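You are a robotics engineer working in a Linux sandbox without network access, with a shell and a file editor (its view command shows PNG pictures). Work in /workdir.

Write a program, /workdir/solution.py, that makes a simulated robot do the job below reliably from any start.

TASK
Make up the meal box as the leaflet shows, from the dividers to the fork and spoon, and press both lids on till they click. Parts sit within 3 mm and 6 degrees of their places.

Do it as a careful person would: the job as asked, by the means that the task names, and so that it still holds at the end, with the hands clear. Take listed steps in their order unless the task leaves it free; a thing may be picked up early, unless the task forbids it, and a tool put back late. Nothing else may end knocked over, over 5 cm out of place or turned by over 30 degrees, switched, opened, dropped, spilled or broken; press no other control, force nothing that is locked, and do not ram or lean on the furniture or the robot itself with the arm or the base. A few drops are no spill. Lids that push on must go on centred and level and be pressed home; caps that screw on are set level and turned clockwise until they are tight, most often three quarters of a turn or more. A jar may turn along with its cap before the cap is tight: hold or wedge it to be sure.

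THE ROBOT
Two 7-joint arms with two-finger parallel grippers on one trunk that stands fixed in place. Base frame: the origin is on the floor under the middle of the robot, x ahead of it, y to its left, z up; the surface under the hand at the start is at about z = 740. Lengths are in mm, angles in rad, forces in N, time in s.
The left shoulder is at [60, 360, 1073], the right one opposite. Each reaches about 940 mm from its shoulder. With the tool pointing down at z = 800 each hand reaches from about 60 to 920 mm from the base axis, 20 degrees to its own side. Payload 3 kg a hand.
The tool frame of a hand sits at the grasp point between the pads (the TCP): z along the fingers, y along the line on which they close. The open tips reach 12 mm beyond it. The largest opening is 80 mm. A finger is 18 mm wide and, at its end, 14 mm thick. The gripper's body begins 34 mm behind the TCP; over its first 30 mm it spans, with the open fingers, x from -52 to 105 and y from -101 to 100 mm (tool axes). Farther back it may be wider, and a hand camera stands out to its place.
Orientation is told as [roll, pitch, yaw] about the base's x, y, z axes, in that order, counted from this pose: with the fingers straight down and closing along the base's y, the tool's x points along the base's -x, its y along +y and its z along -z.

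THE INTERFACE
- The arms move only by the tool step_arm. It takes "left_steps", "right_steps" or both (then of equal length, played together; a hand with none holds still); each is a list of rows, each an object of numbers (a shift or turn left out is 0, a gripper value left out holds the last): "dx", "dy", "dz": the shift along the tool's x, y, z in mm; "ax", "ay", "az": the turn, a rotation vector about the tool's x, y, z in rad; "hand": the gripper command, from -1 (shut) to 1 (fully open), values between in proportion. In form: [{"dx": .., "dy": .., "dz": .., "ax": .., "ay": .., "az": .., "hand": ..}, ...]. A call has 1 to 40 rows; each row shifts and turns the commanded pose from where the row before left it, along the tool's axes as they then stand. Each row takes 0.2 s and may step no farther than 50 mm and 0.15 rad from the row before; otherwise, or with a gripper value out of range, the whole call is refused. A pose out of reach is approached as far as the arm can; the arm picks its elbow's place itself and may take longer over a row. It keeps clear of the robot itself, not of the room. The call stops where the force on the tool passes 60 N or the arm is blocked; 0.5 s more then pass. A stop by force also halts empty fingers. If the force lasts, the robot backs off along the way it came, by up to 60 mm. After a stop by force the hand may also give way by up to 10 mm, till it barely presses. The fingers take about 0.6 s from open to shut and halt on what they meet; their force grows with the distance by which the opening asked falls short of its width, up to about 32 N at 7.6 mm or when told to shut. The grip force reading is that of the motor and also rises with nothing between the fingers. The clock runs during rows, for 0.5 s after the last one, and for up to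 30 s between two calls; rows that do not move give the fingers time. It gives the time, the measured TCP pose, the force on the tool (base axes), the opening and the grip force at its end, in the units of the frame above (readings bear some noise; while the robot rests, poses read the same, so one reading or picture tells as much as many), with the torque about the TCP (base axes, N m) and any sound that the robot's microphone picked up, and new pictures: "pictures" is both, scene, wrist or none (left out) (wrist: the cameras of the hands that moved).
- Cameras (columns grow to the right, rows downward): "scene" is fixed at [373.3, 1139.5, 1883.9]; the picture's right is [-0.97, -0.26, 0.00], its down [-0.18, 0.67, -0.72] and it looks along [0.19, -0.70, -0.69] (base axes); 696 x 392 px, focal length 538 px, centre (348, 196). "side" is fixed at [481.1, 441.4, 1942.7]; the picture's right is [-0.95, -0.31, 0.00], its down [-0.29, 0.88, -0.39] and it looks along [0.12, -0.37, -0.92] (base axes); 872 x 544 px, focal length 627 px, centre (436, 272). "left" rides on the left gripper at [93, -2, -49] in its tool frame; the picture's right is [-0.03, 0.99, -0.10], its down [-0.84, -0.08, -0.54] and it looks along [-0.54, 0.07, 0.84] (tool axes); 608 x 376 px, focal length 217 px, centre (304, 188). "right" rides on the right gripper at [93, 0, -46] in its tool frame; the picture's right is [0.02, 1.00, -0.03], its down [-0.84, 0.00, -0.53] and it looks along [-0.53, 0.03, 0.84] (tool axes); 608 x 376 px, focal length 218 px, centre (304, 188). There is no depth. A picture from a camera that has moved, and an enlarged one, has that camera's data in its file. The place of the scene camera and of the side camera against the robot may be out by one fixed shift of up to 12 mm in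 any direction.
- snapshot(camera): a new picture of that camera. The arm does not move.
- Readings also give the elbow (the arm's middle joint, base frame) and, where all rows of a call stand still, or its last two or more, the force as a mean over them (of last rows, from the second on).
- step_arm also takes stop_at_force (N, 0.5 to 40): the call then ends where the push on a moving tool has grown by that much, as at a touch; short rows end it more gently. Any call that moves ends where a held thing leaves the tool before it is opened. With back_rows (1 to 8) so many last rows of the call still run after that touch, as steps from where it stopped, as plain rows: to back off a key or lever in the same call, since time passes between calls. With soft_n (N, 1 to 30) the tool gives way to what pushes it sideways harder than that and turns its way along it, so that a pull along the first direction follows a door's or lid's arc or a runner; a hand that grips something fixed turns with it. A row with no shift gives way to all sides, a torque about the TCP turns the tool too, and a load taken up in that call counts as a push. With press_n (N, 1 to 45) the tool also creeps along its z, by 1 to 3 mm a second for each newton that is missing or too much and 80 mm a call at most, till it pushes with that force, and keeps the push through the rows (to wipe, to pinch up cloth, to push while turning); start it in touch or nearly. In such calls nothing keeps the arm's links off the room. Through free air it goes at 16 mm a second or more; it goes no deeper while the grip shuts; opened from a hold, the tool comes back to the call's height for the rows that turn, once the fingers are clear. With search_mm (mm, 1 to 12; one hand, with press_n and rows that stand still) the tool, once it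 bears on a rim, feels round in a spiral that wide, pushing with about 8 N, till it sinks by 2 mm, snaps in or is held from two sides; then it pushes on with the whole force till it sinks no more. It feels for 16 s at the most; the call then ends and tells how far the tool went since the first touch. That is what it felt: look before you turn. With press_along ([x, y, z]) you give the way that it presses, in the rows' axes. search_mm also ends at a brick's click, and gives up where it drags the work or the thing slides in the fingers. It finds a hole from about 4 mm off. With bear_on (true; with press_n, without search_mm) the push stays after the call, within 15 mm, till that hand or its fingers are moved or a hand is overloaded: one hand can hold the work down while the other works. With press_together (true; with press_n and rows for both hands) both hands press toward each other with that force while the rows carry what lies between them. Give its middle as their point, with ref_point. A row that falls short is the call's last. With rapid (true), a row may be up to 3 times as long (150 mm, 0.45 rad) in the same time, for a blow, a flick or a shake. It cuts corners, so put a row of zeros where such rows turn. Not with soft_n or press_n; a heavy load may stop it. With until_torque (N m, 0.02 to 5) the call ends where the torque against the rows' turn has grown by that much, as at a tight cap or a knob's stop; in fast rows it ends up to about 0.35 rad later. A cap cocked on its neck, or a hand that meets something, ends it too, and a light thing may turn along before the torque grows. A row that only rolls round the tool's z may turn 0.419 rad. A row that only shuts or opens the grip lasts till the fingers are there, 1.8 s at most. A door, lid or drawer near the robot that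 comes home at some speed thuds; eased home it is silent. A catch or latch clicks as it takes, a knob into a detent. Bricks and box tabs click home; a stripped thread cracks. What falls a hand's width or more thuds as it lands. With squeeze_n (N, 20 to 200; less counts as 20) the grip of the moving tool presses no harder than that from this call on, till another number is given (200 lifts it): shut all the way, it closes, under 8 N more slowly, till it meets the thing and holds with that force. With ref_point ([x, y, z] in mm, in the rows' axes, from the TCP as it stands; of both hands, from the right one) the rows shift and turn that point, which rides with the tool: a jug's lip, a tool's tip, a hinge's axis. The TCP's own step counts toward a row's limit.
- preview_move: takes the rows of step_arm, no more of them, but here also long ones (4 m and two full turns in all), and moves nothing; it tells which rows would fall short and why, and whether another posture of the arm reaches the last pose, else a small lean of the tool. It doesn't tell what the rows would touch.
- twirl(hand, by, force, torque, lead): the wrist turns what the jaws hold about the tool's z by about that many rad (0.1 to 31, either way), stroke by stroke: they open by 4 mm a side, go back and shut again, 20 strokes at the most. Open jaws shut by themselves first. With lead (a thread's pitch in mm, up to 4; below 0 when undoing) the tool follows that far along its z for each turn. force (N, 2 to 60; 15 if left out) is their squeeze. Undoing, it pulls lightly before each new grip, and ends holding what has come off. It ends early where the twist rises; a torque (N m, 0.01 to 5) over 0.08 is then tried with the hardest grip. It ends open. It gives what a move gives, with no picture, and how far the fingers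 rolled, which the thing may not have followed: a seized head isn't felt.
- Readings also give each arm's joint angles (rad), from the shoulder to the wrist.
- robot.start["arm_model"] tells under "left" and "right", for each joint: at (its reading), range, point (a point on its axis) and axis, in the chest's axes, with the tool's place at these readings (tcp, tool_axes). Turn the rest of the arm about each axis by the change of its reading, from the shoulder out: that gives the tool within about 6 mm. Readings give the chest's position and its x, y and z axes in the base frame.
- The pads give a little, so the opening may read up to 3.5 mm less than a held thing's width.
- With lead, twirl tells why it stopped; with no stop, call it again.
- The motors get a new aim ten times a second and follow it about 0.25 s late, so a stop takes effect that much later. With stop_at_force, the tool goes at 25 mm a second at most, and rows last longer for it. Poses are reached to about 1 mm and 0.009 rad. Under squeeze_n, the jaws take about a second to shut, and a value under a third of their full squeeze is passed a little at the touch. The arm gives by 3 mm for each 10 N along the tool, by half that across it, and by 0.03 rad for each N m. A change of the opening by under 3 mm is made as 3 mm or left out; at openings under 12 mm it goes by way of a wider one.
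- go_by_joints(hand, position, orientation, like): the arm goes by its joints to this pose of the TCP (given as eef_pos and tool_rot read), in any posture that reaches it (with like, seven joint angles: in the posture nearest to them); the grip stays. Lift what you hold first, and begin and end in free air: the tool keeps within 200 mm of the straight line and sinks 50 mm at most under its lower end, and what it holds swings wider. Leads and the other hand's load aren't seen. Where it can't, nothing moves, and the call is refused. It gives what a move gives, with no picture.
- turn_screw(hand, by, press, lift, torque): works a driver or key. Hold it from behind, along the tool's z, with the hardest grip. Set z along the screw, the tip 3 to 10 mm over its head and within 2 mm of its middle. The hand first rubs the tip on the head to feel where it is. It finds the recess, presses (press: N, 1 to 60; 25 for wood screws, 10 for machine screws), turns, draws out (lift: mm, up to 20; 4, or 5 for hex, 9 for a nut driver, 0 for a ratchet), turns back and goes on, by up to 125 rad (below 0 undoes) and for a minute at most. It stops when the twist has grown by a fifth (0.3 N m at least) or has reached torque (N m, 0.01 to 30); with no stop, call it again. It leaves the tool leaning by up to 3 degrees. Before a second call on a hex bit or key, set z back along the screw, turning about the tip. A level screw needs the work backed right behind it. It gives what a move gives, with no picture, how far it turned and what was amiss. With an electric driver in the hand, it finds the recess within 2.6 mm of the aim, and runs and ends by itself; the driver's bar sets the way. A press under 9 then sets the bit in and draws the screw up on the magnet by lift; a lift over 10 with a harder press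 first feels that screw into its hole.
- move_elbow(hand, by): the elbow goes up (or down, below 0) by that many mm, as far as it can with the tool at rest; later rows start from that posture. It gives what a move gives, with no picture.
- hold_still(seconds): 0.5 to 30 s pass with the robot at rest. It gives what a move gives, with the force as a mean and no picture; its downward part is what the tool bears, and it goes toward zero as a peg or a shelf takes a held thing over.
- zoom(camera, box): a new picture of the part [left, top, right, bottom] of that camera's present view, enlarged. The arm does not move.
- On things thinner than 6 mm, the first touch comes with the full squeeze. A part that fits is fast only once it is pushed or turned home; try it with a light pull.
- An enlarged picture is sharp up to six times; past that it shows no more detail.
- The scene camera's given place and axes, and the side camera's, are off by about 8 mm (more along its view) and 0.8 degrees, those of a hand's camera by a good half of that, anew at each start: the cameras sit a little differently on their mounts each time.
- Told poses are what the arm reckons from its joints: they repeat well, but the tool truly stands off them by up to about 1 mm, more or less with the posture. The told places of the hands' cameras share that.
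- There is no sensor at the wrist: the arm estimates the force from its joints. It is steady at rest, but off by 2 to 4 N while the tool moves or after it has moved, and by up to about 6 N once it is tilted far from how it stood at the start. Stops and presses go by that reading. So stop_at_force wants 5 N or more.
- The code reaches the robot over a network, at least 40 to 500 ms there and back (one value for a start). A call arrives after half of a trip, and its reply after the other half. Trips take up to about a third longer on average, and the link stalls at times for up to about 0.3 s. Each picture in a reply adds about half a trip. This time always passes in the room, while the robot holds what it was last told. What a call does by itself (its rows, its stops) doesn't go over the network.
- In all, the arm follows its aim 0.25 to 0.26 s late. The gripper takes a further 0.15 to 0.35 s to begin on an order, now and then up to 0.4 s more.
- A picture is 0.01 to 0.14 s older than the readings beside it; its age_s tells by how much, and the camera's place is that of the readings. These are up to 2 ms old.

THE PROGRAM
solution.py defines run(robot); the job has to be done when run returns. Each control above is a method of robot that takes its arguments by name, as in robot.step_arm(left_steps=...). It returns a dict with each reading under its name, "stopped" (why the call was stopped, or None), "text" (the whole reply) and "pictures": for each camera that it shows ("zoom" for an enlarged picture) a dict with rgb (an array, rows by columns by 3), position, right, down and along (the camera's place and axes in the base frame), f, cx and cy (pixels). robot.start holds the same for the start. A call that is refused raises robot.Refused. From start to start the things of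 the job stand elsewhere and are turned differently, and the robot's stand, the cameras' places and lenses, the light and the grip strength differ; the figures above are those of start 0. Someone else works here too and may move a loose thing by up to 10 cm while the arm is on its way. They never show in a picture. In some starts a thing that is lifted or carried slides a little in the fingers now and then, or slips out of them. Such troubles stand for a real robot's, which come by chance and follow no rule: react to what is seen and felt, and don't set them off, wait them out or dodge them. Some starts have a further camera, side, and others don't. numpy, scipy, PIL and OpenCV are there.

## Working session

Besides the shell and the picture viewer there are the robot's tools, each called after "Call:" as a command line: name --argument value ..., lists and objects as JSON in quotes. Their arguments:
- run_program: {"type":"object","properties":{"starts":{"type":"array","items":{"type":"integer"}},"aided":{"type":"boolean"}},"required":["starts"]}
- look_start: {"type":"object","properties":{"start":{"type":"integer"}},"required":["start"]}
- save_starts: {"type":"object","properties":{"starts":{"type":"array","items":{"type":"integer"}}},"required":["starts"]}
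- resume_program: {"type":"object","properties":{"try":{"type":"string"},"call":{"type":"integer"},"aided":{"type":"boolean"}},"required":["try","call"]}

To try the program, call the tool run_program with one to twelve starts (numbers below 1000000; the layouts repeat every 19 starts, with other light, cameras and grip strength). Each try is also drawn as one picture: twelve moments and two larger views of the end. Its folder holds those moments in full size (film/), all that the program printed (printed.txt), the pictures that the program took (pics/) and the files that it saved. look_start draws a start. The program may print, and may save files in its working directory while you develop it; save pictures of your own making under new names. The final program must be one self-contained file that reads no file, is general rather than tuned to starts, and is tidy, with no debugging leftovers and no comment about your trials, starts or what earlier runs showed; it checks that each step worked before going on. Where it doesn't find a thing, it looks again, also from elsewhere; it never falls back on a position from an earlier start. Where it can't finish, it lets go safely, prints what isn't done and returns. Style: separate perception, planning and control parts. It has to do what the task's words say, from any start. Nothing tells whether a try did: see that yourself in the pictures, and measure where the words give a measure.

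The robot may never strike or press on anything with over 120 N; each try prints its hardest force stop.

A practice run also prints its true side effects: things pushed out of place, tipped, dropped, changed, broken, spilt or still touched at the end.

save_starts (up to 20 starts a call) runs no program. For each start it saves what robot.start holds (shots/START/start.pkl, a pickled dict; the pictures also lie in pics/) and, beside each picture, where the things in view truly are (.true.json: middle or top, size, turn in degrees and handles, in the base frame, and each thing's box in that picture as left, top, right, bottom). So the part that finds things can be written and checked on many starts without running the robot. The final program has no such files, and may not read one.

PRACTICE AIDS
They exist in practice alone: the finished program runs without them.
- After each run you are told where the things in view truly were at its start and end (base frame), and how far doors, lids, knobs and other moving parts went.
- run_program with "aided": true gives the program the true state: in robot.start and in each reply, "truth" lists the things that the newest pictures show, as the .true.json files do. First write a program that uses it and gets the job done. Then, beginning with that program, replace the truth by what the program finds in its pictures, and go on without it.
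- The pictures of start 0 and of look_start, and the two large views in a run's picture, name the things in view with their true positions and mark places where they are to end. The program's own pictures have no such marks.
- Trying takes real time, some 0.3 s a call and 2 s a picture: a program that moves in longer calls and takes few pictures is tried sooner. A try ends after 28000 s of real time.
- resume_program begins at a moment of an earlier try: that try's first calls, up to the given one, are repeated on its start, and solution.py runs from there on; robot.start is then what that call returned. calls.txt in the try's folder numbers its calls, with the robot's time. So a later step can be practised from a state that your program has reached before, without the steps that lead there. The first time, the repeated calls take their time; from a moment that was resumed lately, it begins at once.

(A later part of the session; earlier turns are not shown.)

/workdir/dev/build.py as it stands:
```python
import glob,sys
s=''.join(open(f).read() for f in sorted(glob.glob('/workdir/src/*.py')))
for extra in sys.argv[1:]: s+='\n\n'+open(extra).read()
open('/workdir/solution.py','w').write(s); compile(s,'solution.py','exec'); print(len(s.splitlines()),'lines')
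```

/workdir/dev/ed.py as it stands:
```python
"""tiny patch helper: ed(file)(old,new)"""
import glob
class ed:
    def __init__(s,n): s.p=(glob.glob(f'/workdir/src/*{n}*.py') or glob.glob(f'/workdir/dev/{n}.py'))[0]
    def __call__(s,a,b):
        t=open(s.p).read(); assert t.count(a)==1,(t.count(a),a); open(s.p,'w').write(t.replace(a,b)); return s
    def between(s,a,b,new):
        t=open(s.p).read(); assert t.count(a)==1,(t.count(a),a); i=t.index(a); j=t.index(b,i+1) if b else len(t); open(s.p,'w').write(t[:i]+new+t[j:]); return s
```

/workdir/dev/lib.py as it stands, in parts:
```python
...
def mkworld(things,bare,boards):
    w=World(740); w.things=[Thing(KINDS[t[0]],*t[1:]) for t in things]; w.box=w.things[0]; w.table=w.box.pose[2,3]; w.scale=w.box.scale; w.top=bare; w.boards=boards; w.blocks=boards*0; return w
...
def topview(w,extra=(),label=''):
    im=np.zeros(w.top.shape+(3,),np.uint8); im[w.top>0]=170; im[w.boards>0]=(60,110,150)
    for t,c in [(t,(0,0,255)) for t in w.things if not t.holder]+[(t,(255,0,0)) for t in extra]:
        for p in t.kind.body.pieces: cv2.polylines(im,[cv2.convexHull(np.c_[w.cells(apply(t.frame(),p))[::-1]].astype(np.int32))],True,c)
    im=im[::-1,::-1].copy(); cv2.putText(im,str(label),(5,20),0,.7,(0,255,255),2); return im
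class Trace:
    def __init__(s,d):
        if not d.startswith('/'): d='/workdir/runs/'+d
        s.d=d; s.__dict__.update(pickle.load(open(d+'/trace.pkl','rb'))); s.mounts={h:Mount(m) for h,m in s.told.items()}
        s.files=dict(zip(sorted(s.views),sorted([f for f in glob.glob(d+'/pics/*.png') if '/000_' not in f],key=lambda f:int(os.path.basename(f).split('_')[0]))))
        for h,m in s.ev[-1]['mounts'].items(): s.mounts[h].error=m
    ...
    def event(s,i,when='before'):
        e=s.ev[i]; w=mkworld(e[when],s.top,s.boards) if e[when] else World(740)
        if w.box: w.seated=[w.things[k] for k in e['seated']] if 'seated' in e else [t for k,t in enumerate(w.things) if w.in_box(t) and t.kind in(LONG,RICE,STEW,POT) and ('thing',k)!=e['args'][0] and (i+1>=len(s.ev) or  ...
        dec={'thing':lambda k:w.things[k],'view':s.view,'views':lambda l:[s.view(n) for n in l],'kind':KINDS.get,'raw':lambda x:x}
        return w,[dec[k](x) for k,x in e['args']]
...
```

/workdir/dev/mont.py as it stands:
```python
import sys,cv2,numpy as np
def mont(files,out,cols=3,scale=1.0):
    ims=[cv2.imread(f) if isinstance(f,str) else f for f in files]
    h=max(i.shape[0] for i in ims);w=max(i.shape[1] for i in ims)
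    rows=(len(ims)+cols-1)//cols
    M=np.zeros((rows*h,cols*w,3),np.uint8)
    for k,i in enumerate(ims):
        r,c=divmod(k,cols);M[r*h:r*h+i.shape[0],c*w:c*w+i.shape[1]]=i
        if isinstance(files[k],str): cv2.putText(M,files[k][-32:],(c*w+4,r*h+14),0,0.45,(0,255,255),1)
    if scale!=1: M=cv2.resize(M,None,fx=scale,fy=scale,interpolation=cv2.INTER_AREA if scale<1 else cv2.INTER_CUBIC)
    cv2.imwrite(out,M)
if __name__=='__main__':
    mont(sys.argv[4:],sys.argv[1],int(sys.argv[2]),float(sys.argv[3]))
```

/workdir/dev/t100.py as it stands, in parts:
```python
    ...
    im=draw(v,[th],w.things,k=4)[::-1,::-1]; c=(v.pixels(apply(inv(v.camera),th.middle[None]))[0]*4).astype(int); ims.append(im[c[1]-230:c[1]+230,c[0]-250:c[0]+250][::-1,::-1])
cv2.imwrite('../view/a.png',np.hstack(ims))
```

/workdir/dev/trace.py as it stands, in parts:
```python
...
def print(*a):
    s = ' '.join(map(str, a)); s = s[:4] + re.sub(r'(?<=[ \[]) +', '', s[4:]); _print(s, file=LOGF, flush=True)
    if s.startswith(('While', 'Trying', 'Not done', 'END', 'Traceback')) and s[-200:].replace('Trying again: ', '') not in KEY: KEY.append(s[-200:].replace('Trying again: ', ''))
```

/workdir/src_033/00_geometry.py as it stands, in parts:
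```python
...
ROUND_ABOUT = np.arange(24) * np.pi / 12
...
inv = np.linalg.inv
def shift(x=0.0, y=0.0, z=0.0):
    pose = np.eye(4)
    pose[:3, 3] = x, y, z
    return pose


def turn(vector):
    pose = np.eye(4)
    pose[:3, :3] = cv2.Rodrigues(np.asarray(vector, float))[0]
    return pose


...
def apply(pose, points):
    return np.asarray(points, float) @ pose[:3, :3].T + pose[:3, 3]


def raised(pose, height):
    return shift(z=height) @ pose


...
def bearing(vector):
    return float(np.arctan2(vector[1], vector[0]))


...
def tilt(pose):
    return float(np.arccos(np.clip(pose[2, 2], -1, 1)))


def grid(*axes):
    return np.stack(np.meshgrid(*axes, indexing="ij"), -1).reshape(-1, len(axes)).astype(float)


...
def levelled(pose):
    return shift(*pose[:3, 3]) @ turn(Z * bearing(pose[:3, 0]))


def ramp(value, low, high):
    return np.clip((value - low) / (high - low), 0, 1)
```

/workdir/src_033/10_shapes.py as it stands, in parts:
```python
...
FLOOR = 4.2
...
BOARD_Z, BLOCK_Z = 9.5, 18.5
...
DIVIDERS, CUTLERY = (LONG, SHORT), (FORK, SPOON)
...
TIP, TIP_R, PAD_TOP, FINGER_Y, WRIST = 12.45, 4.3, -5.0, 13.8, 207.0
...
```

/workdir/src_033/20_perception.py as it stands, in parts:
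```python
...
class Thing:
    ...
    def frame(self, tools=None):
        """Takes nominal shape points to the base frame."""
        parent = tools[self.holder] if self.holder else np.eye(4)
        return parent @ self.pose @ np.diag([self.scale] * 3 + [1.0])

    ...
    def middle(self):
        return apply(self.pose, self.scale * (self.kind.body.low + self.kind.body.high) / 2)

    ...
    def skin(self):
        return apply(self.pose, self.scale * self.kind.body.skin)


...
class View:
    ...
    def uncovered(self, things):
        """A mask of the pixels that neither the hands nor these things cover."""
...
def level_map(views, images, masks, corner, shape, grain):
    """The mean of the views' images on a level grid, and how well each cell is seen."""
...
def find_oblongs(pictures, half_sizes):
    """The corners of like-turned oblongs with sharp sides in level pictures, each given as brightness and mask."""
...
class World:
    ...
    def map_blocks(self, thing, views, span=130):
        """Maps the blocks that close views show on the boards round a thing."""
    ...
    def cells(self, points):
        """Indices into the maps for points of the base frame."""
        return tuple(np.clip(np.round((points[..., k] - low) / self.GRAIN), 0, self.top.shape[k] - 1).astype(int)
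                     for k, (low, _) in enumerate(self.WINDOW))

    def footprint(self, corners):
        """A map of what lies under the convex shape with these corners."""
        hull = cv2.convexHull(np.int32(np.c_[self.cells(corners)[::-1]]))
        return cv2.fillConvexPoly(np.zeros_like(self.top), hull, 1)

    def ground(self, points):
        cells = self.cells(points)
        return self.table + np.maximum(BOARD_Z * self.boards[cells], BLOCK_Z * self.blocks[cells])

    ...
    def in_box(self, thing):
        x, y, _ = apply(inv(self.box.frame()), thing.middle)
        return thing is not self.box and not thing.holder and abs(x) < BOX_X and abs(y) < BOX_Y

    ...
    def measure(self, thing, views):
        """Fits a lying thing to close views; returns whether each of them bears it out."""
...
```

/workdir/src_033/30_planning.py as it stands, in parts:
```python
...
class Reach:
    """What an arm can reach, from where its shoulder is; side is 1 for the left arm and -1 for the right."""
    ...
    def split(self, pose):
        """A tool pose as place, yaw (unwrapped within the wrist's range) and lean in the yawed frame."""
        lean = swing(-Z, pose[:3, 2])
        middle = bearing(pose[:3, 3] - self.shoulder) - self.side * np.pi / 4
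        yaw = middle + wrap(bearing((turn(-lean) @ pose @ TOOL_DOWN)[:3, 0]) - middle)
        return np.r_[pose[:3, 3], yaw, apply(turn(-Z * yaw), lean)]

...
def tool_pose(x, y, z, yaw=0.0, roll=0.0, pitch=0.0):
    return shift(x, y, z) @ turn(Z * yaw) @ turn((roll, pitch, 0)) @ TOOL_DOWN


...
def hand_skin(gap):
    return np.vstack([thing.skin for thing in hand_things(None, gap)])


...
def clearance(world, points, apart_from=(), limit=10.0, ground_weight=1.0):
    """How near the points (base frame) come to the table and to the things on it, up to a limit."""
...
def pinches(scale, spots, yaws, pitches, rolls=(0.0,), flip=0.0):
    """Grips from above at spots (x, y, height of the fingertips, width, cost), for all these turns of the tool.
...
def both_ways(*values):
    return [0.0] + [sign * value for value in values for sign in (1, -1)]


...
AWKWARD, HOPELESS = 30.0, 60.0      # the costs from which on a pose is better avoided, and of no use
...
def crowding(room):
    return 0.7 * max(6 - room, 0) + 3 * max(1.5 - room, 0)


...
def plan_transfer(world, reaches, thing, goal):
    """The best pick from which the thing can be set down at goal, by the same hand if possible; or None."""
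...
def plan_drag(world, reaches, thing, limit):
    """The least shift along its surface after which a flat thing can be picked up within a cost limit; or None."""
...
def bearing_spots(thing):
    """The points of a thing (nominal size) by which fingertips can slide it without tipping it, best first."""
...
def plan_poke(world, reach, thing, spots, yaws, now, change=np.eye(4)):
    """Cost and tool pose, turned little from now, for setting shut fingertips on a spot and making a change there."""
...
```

View /workdir/view/a.png

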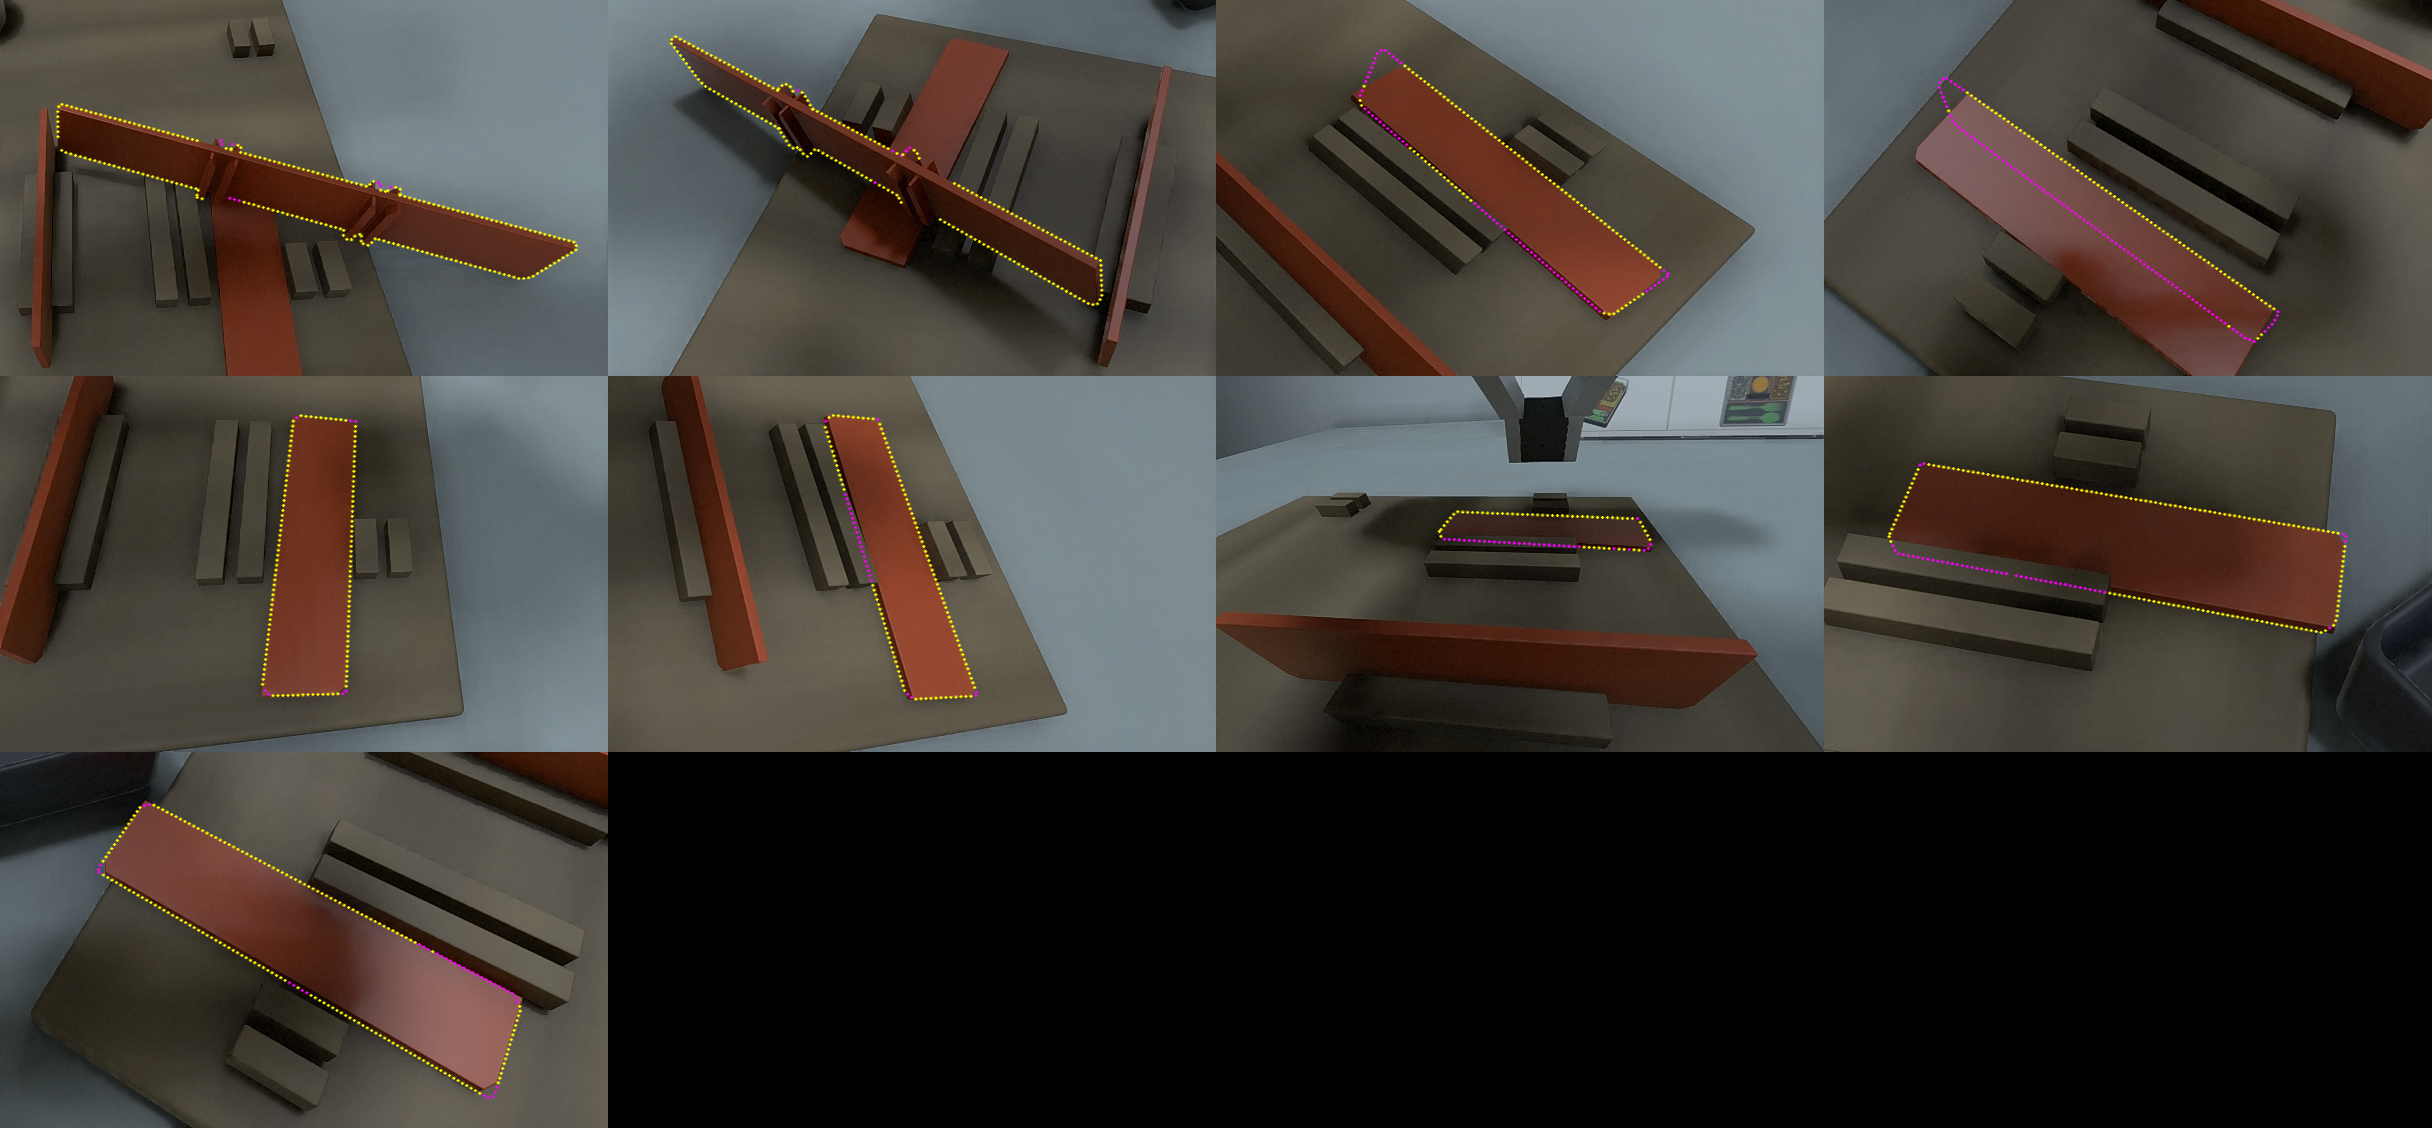

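```bash
cd /workdir/dev && cat > rails.py <<'E'
from lib import *
def find_ridges(pictures):
    sharp, seen = [], []
    for light, mask in pictures:
        mask = cv2.erode(np.uint8(mask), np.ones((5, 5)))
        slope = np.hypot(cv2.Sobel(light, -1, 1, 0), cv2.Sobel(light, -1, 0, 1)) / 8
        sharp.append(cv2.dilate(np.uint8(slope > 0.05) & mask, np.ones((3, 3))) | 1 - mask); seen.append(mask)
    _, labels, stats, _ = cv2.connectedComponentsWithStats(np.min(sharp, 0) & np.max(seen, 0))
    return (labels > 0) & (stats[labels, cv2.CC_STAT_AREA] > 60)
ims=[]
for d in sorted(glob.glob('/workdir/runs/03*_*')):
    if not os.path.exists(d+'/trace.pkl') or not glob.glob(d+'/pics/*'): continue
    T=Trace(d); k=0
    for i,e in enumerate(T.ev):
        if e['name']!='measure': continue
        nm,pose,_,_=e['after'][e['args'][0][1]]
        if 'divider' not in nm: continue
        w=mkworld(e['after'],T.top,T.boards); th=w.things[e['args'][0][1]]
        if w.in_box(th): continue
        if tilt(pose)<.7:
            if k or 'short' not in nm or '033' not in d: continue
            k=1
        w,(th,views)=T.event(i,'after'); span=110
        corner, shape = np.r_[th.middle[:2] - span, w.table + BLOCK_Z], (2 * span, 2 * span)
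        on_board = cv2.erode(w.boards,np.ones((9,9)))[w.cells(corner + grid(*map(range, shape), [0]))].reshape(shape)
        pictures = []; raw=[]
        for view in views:
            light = np.log(cv2.GaussianBlur(view.rgb.mean(2, dtype=np.float32), (0, 0), 1) + 8)
            raw.append(light)
            light, seen = level_map([view], [light], [view.uncovered(w.things)], corner, shape, 1)
            pictures.append((light, seen * on_board > 0))
        r=find_ridges(pictures)
        m,_=level_map(views,raw,[np.ones(v.rgb.shape[:2],np.uint8) for v in views],corner,shape,1)
        g=np.uint8(np.clip((m-3)*100,0,255)); im=np.dstack([g]*3); im[r,2]=255
        cv2.putText(im,d[-11:-8]+d[-3:]+':%d'%i,(2,12),0,.45,(0,255,255)); ims.append(im)
print(len(ims))
ims+= [ims[0]*0]*(-len(ims)%7)
cv2.imwrite('../view/a.png',np.vstack([np.hstack(ims[k:k+7]) for k in range(0,len(ims),7)]))
E
python3 rails.py
```

```text
31
```

View /workdir/view/a.png

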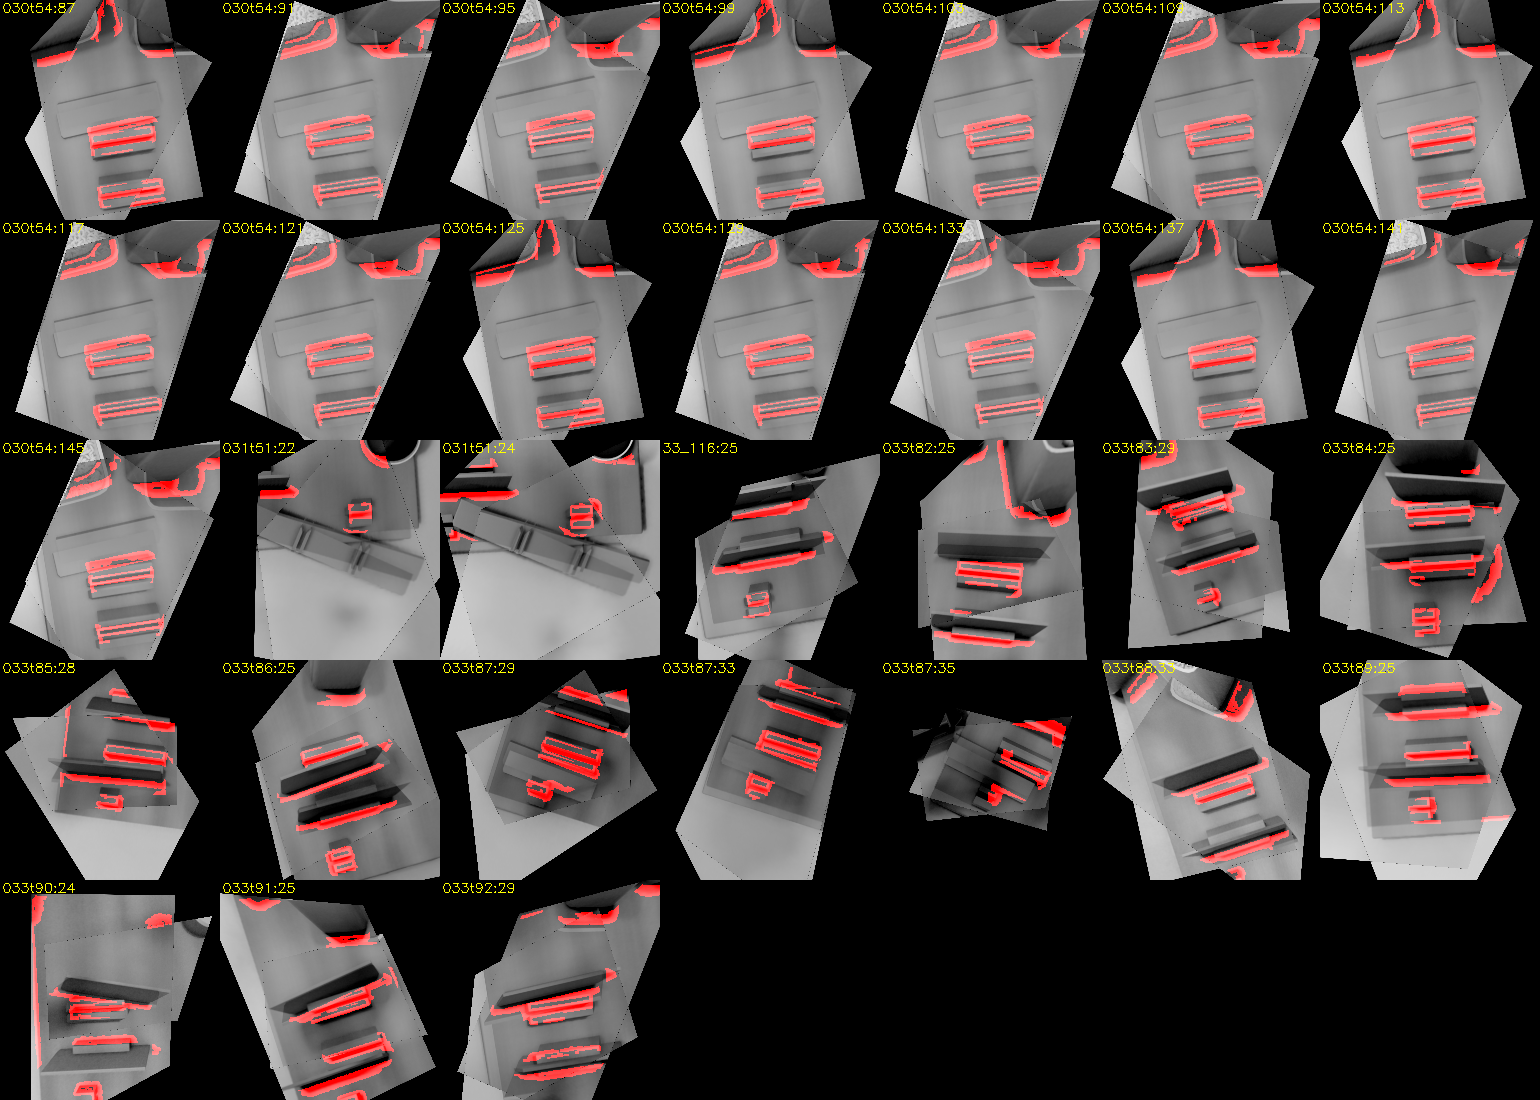

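```bash
cd /workdir/dev && cat > p5.py <<'E'
from ed import ed
e=ed('perception')
e('''class World:
''','''def find_ridges(pictures):
    """The cells that lie on sharp lines in all those level pictures that show them; pictures as for find_oblongs."""
    seen = np.array([cv2.erode(np.uint8(mask), np.ones((5, 5))) for _, mask in pictures])
    slopes = seen * [np.hypot(cv2.Sobel(light, -1, 1, 0), cv2.Sobel(light, -1, 0, 1)) / 8 for light, _ in pictures]
    sharp = np.array([cv2.dilate(np.uint8(slope > 0.05), np.ones((3, 3))) for slope in slopes])
    _, labels, sizes, _ = cv2.connectedComponentsWithStats((sharp | 1 - seen).min(0) & seen.max(0))
    return np.argwhere((labels > 0) & (sizes[labels, cv2.CC_STAT_AREA] > 60))


class World:
''')
e.between("    def map_blocks(","    def cells(",'''    def map_blocks(self, thing, views, span=130):
        """Maps what close views show on the boards round a flat thing: the cutlery's rests or the dividers' rails."""
        corner, shape = np.r_[thing.middle[:2] - span, self.table + BLOCK_Z], (2 * span, 2 * span)
        boards = self.boards if thing.kind in CUTLERY else cv2.erode(self.boards, np.ones((9, 9)))
        on_board = boards[self.cells(corner + grid(*map(range, shape), [0]))].reshape(shape)
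        pictures = []
        for view in views:
            light = np.log(cv2.GaussianBlur(view.rgb.mean(2, dtype=np.float32), (0, 0), 1) + 8)
            light, seen = level_map([view], [light], [view.uncovered(self.things)], corner, shape, 1)
            pictures.append((light, seen * on_board > 0))
        too_low = self.cells(thing.skin[thing.skin[:, 2] < corner[2] - 3])
        self.blocks = np.zeros_like(self.boards)
        if thing.kind in CUTLERY:
            for corners in find_oblongs(pictures, range(12, 25)):
                block = self.footprint(corner[:2] + corners)
                if not cv2.erode(block, np.ones((5, 5)))[too_low].any():
                    self.blocks |= block
        else:
            self.blocks[self.cells(corner[:2] + find_ridges(pictures))] = 1
            self.blocks = cv2.morphologyEx(self.blocks, cv2.MORPH_CLOSE, np.ones((3, 3)))
            self.blocks[too_low] = 0

''')
e('''        """How a thing would lie about where it is: on each of its faces, at each height that the ground may have."""
''','''        """How a thing would lie where it is or next to there: on each face, at each height that the ground may have."""
''')
e('''        return [shift(*(thing.middle - apply(pose, middle))[:2]) @ pose for pose in poses]
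''','''        places = [thing.middle + aside * levelled(thing.pose)[:3, 1] for aside in (0, 12, -12)]
        return [shift(*(place - apply(pose, middle))[:2]) @ pose for place in places for pose in poses]
''')
e=ed('job')
e('''        if thing.kind in CUTLERY:
            world.map_blocks''','''        if thing.kind in CUTLERY or thing.kind in DIVIDERS and tilt(thing.pose) > 0.7:
            world.map_blocks''')
E
python3 p5.py; cat > t101.py <<'E'
from lib import *
R={'right':Reach(np.array([60,-360,1073.]),-1),'left':Reach(np.array([60,360,1073.]),1)}
T=Trace('033_start87'); ims=[]
w,(th,vs)=T.event(29); print(w.measure(th,vs),th.middle,tilt(th.pose))
for i in (29,33):
    if i>29: w,(th,vs)=T.event(i,'after')
    w.map_blocks(th,vs); t0=time.time()
    c=plan_drag(w,R,th,HOPELESS); print(None if c is None else c[:3,3],time.time()-t0)
    im=topview(w,[replace(th,pose=c@th.pose)] if c is not None else []); im[w.blocks[::-1,::-1]>0]=(0,255,0); ims.append(cv2.resize(im[40:220,180:400],None,fx=3,fy=3,interpolation=0))
cv2.imwrite('../view/a.png',np.hstack(ims))
E
python3 t101.py
```

```text
True [840.08  63.86 740.6 ] 1.5624514243003342
None 0.15097522735595703
None 0.14846491813659668
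```

View /workdir/view/a.png

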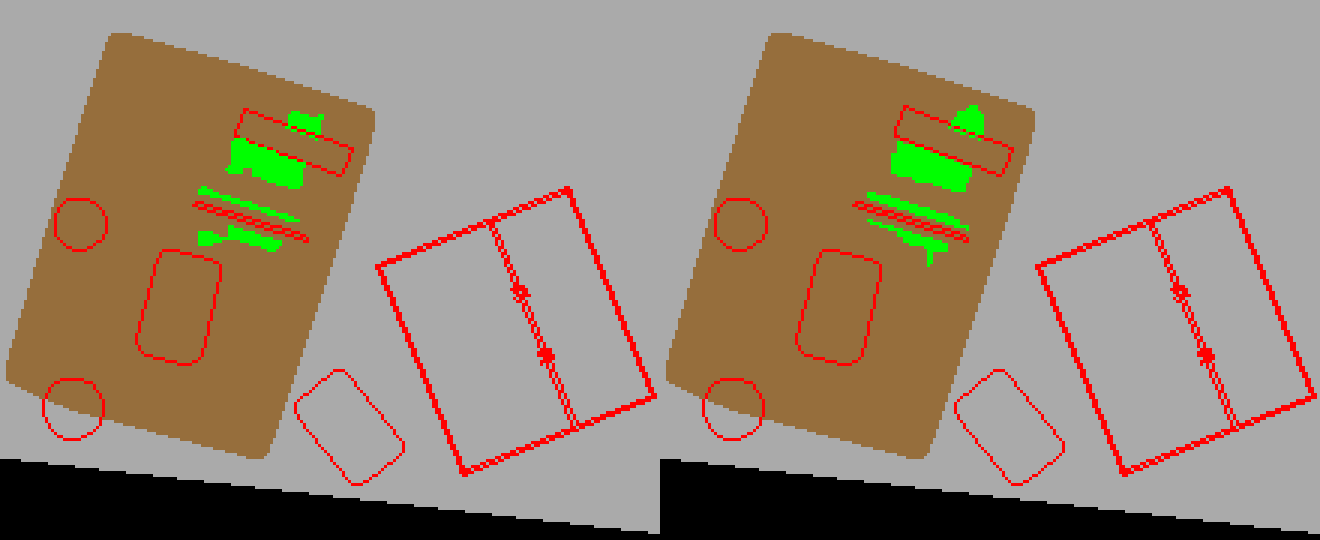

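```bash
cd /workdir/dev && cat > p6.py <<'E'
from ed import ed
e=ed('planning')
e('''        way = distance * apply(turn(Z * heading), X)
''','''        way = distance * apply(turn(Z * (heading + bearing(before[:3, 0]))), X)
''')
e('''    best, best_cost, before, skin = None, limit, thing.pose, thing.skin + 3 * Z
''','''    best, best_cost, before = None, limit, thing.pose
    across = levelled(before)[:3, 1]
    skin = thing.skin + 3 * Z - 0.2 * np.outer((thing.skin - thing.middle) @ across, across)    # it may graze things
''')
e('''            cost += crowding(clearance(world, np.vstack([skin, apply(change, skin)]), [thing]))
''','''            cost += crowding(clearance(world, np.vstack(np.linspace(skin, apply(change, skin), 5)), [thing]))
''')
e('''            found += pinches(scale, spots, along, both_ways(0.15, 0.3, 0.45), flip=side * np.pi / 2)
''','''            found += pinches(scale, spots, along, both_ways(0.15, 0.3, 0.45, 0.6), flip=side * np.pi / 2)
''')
E
python3 p6.py; cat >> t101.py <<'E'
for h,r in R.items():
    cost,p=plan_poke(w,r,th,bearing_spots(th),ROUND_ABOUT,tool_pose(*r.rest),c); print(h,cost,None if p is None else (r.split(p),apply(inv(th.pose),p[:3,3])))
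th.pose=c@th.pose
for z in (0,-9.5):
    th.pose=raised(th.pose,z); p=plan_transfer(w,R,th,w.box.pose@shift(-29.5*w.scale,35.75*w.scale,FLOOR)@turn(Z*np.pi/2)); print(p and (p.hand,p.cost,R[p.hand].split(p.pose)))
E
python3 t101.py
```

```text
True [840.08  63.86 740.6 ] 1.5624514243003342
[-26.86 -70.03   0.  ] 0.44233107566833496
[-26.96 -69.99   0.  ] 0.3270690441131592
right 35.91859334833285 (array([828.37,  32.36, 755.87,   0.52,   0.  ,  -0.45,   0.  ]), array([-33.76,  14.95,  12.28]))
left 30.487322921610733 (array([838.02,  64.55, 755.56,  -3.4 ,   0.  ,   0.75,   0.  ]), array([-0.25, 14.69,  9.71]))
('right', np.float64(4.328133430185273), array([800.03, -40.19, 752.96,   1.2 ,  -0.  ,  -0.3 ,   0.  ]))
('right', np.float64(8.312237230215418), array([800.04, -40.19, 742.85,   1.2 ,  -0.  ,  -0.15,   0.  ]))
```

View /workdir/view/a.png

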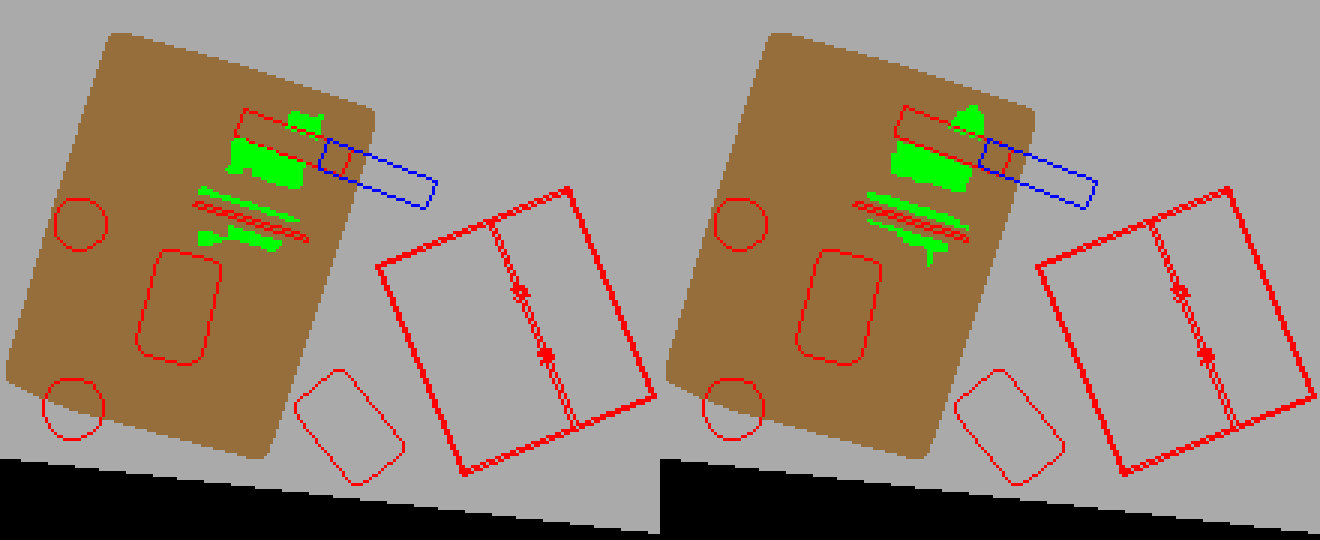

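```bash
cd /workdir/dev && cat > p7.py <<'E'
from ed import ed
e=ed('planning')
e('''            skin = apply(raised(pose, -3), hand_skin(0))
            cost += crowding(clearance(world, np.vstack(np.linspace(skin, apply(change, skin), 5)), [thing]))
''','''            skin = np.maximum(apply(pose, hand_skin(0)), (-np.inf, -np.inf, place[2])) - 3 * Z
            room = clearance(world, np.vstack(np.linspace(skin, apply(change, skin), 5)), [thing])
            cost += crowding(room) + 15 * ramp(-room, 1.5, 3.5)
''')
e('''        pose = tool_pose(*apply(thing.frame(), spot) + TIP_R * Z, yaw, pitch=pitch)
''','''        place = apply(thing.frame(), spot)
        pose = tool_pose(*place + TIP_R * Z, yaw, pitch=pitch)
''')
e('''    """The least shift along its surface after which a flat thing can be picked up within a cost limit; or None."""
    best, best_cost, before = None, limit, thing.pose
''','''    """The least shift along its surface after which a flat thing can be picked up within a cost limit; or None.

    On a board, which is mapped only near the thing, no more than the first stage of that shift is given.
    """
    best, best_cost, before = None, limit, thing.pose
    stage = 35 if world.ground(thing.middle) > world.table else np.inf
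''')
e('''                best, best_cost = shift(*way), cost
''','''                best, best_cost = shift(*way * min(1, stage / distance)), cost
''')
E
python3 p7.py; python3 t101.py; cat resume.py
```

```text
True [840.08  63.86 740.6 ] 1.5624514243003342
[-12.53 -32.68   0.  ] 0.4394536018371582
[-12.58 -32.66   0.  ] 0.32840633392333984
right 30.614427909912635 (array([827.17,  31.66, 755.84,   3.67,  -0.  ,   0.6 ,   0.  ]), array([-34.84,  14.92,  11.41]))
left 27.752863363094356 (array([829.57,  31.16, 755.69,  -0.52,   0.  ,  -0.3 ,   0.  ]), array([-34.45,  14.76,  13.83]))
('right', np.float64(20.15632311747306), array([814.41,  -2.86, 753.25,   1.2 ,  -0.  ,  -0.45,   0.  ]))
None
"""resume.py RUN EVENT: writes dev/state.py, which restores the world as it was before that event (build with trace.py state.py)"""
from lib import *
import base64,zlib
t=Trace(sys.argv[1].replace('_','_start')); e=t.ev[int(sys.argv[2])]
blob=base64.b64encode(zlib.compress(pickle.dumps(([(a,b.tolist(),float(c),d) for a,b,c,d in e['before']],e['seated'],{h:m.tolist() for h,m in e['mounts'].items()},t.top.tolist(),t.boards.tolist()))))
open('state.py','w').write(f'''import base64, zlib
def survey(j):
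    things, seated, mounts, top, boards = pickle.loads(zlib.decompress(base64.b64decode({blob})))
    K = {{k.name: k for k in globals().values() if isinstance(k, Kind)}}; w = j.world
    w.things = [Thing(K[a], np.array(b), c, d) for a, b, c, d in things]; w.box = w.things[0]; w.table = w.box.pose[2, 3]; w.scale = w.box.scale
    w.top, w.boards = np.uint8(top), np.uint8(boards); w.seated = [w.things[k] for k in seated]
    j.steps = dict(zip(w.things[-10:], STEPS))
    for h, a in j.arms.items(): a.mount.error = np.array(mounts[h])
    for t in w.things:
        if t.holder: j.arms[t.holder].hold(t, t.pose, 99)
    return True
def make_up(j):
    survey(j)
    if 'experiment' in globals(): return experiment(j)
    for thing in j.steps:
        if thing not in j.world.seated:
            if thing.kind is LID: j.persist(j.check_cutlery)
            j.persist(j.work_on, thing); j.world.seated.append(thing)
Job.make_up = make_up
_run2 = run
def run(robot):
    robot.start['pictures'] = {{h: robot.snapshot(camera=h)['pictures'][h] for h in ('left', 'right')}}
    _run2(robot)
''')
```

```bash
cd /workdir && for s in 83 85 88; do grep -B9 -A7 "the box slipped" runs/033_start$s/trace.txt | cut -c1-150; echo; done; grep -h "slipped out" runs/03[0-3]*/trace.txt runs/02[6-8]*/trace.txt | sort | uniq -c
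```

```text
  E12 identify -> spoon[614.1 -392.8 758.1] | 
  E13 identify -> box lid[840.6 -296.2 778.6] | 
  E14 measure box[780.9 -23. 755. ] -> True d[-0.2 0.1 -0. -0. -0. 0.1] | box:100/309,80/297
#39 take box[780.9 -23. 755. ]
   pick right [-90.1 7.5 19.9] z[0.0, 0.0, -1.0] open 15 cost 0.4
  E15 missing box[780.9 -23. 755. ] -> d[0. 0. 0. 0. -0. 0.] | box:86/281
   #44 r stop_8 z760.9 F[0 2 0] g15.3 
   #45 r squee200 z761.0 F[0 2 0] g2.7 
   #47 r z789.2 F[0 0 0] g0.0 stopped in row 5 (right hand): the held thing left the tool; the commanded pose is now the measured one 
Trying again: the box slipped out of the fingers.
#48 search box[692.3 -43.7 782.6]
  E16 refind_box -> True | 
  E17 refind box[741.7 -32.7 755. ] -> True d[4.2 -50.4 -27.7 0.1 -0.4 -1.9] | 
  E18 measure box[742.3 -32.8 755. ] -> True d[-0.2 -0.5 0. -0. -0. 0.1] | box:100/317,80/298
#58 take box[742.3 -32.8 755. ]
   pick right [-90.1 7.5 19.9] z[0.0, 0.0, -1.0] open 15 cost 0.4
  E19 missing box[742.3 -32.8 755. ] -> d[0. 0. 0. 0. -0. 0.] | box:86/279 rice :0/0

  E12 identify -> spoon[510.4 -400.9 768.1] | 
  E13 identify -> box lid[723.8 -470.9 785.8] | 
  E14 measure box[767.9 -124.7 762.5] -> True d[0.2 0.1 0. 0. -0. -0. ] | box:94/270,83/329
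#39 take box[767.9 -124.7 762.5]
   pick right [98. 8.1 20.6] z[0.0, 0.0, -1.0] open 15 cost 0.4
  E15 missing box[767.9 -124.7 762.5] -> d[0. 0. 0. 0. 0. 0.] | box:96/244
   #44 r stop_8 z767.4 F[-1 0 -1] g15.1 
   #45 r squee200 z767.7 F[0 0 -1] g3.1 
   #47 r z794.8 F[0 -1 1] g0.0 stopped in row 9 (right hand): the held thing left the tool; the commanded pose is now the measured one 
Trying again: the box slipped out of the fingers.
#48 search box[715.5 -113.3 790. ]
  E16 refind_box -> True | 
  E17 refind box[733.5 -128.7 762.5] -> True d[-7.8 -22.3 -27.5 -0. -0.2 19.7] | 
  E18 measure box[733.5 -128.6 762.5] -> True d[0.1 0.1 0. 0. -0. 0.1] | box:99/299,92/330
#58 take box[733.5 -128.6 762.5]
   pick right [98. 8.1 20.6] z[0.0, 0.0, -1.0] open 15 cost 0.4
  E19 missing box[733.5 -128.6 762.5] -> d[0. 0. 0. -0. 0. -0.] | box:96/243

  E12 identify -> spoon[718.1 -232. 766.2] | 
  E13 identify -> box lid[929. -328.6 780.9] | 
  E14 measure box[820. 125.1 759.3] -> True d[-0.2 -0.3 -0. 0. 0. 0. ] | box:70/284,99/274
#40 take box[820. 125.1 759.3]
   pick left [0. -86.4 20.3] z[0.0, 0.0, -1.0] open 15 cost 0.2
  E15 missing box[820. 125.1 759.3] -> d[0. 0. 0. -0. 0. -0.] | box:94/200
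   #44 l stop_8 z764.5 F[0 -1 -1] g15.1 
   #45 l squee200 z764.5 F[0 -1 -1] g2.9 
   #46 l z793.0 F[1 0 -1] g0.0 stopped in row 4 (left hand): the held thing left the tool; the commanded pose is now the measured one 
Trying again: the box slipped out of the fingers.
   #47 l z803.0 F[0 0 0] g0.0 stopped in row 2 (left hand): the held thing left the tool; the commanded pose is now the measured one 
Trying again: the left arm did not get through (stopped in row 2 (left hand): the held thing left the tool; the commanded pose is now the measured one
#48 search box[819.7 125.1 787.5]
  E16 refind_box -> True | 
  E17 refind box[820.2 125.6 759.3] -> True d[0.2 0.8 -28.2 0.2 -0.1 0.1] | 
  E18 measure box[820.4 125.7 759.3] -> True d[0.2 0.2 -0. -0. 0. 0. ] | box:100/261,78/274
#58 take box[820.4 125.7 759.3]

      3 Trying again: the box lid slipped out of the fingers.
      4 Trying again: the box slipped out of the fingers.
      3 Trying again: the long divider slipped out of the fingers.
      3 Trying again: the pot lid slipped out of the fingers.
      1 Trying again: the rice tub slipped out of the fingers.
      2 Trying again: the stew tub slipped out of the fingers.
```

```bash
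cd /workdir/dev && sed -i 's/if t.holder: j.arms\[t.holder\].hold(t, t.pose, 99)/if t.holder: a = j.arms[t.holder]; a.load, a.held_gap = t, a.gap/' resume.py && python3 resume.py 033_87 29 && python3 -c "
from lib import *
T=Trace('033_start87'); print([T.ev[i]['args'] for i in (28,29)])" && cd .. && python3 dev/build.py dev/trace.py dev/state.py
```

```text
[[('thing', 2), ('views', [101, 106])], [('thing', 3), ('views', [109, 111])]]
2506 lines
```

Call:
resume_program --try "033_start87" --call 107 --aided true

```text
start 87: the program ran to its end; ended at 1219 s after 516 calls; force stops 0; side effects: none; picture: runs/034_start87/film.png
truly, at the start (base frame, mm): meal box middle [818.0, -140.0, 746.0], turned 3.0 degrees; long divider middle [883.0, 135.0, 752.0], turned -52.0 degrees; short divider middle [828.0, 67.0, 752.0], turned 70.0 degrees; short divider middle [773.0, 99.0, 752.0], turned 73.0 degrees; rice tub middle [702.0, 159.0, 761.0], turned 75.0 degrees; stew tub middle [601.0, 18.0, 753.0], turned -51.0 degrees; sauce pot middle [771.0, 241.0, 756.0], turned -30.0 degrees; takeaway fork middle [634.0, -488.0, 756.0], turned 88.0 degrees; takeaway spoon middle [547.0, -551.0, 749.0], turned 54.0 degrees; sauce pot lid middle [617.0, 247.0, 745.0], turned -34.0 degrees; meal box lid middle [794.0, -463.0, 769.0], turned -47.0 degrees; divider board middle [754.0, 151.0, 740.0], turned -107.0 degrees; meal lid board middle [704.0, -488.0, 741.0], turned -92.0 degrees
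truly, at the end (base frame, mm): meal box middle [684.0, -119.0, 746.0], turned 21.0 degrees; long divider middle [690.0, -135.0, 747.0], turned 21.0 degrees; short divider middle [646.0, -98.0, 747.0], turned 111.0 degrees; short divider middle [699.0, -77.0, 747.0], turned -69.0 degrees; rice tub middle [616.0, -109.0, 756.0], turned 21.0 degrees; stew tub middle [728.0, -64.0, 756.0], turned -160.0 degrees; sauce pot middle [672.0, -87.0, 752.0], turned -25.0 degrees; takeaway fork middle [697.0, -151.0, 741.0], turned 21.0 degrees; takeaway spoon middle [708.0, -182.0, 741.0], turned 21.0 degrees; sauce pot lid middle [672.0, -87.0, 768.0], turned -30.0 degrees; meal box lid middle [684.0, -119.0, 782.0], turned 21.0 degrees; meal lid board middle [705.0, -488.0, 741.0], turned -92.0 degrees
truly, parts that move: brown carton back bottom flap turns from 90 (shut) to 0 (open) degrees: 0 at the start, 0 to 0 on the way, 0 at the end; brown carton right bottom flap turns from 90 (shut) to 0 (open) degrees: -0 at the start, -0 to -0 on the way, -0 at the end
the short divider had to be slid clear first.
the fingers met something on the way to the short divider.
the stew tub slipped out of the fingers.
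the box lid does not go into its seat.
END f[0.3 -0.3] s[-0.6 -0.6] true [0.7 -0.8] [-0.2 -1.8] clicks 2 slides [1, 1]
END t 1219.1 calls 514 views 177 cpu 67
```

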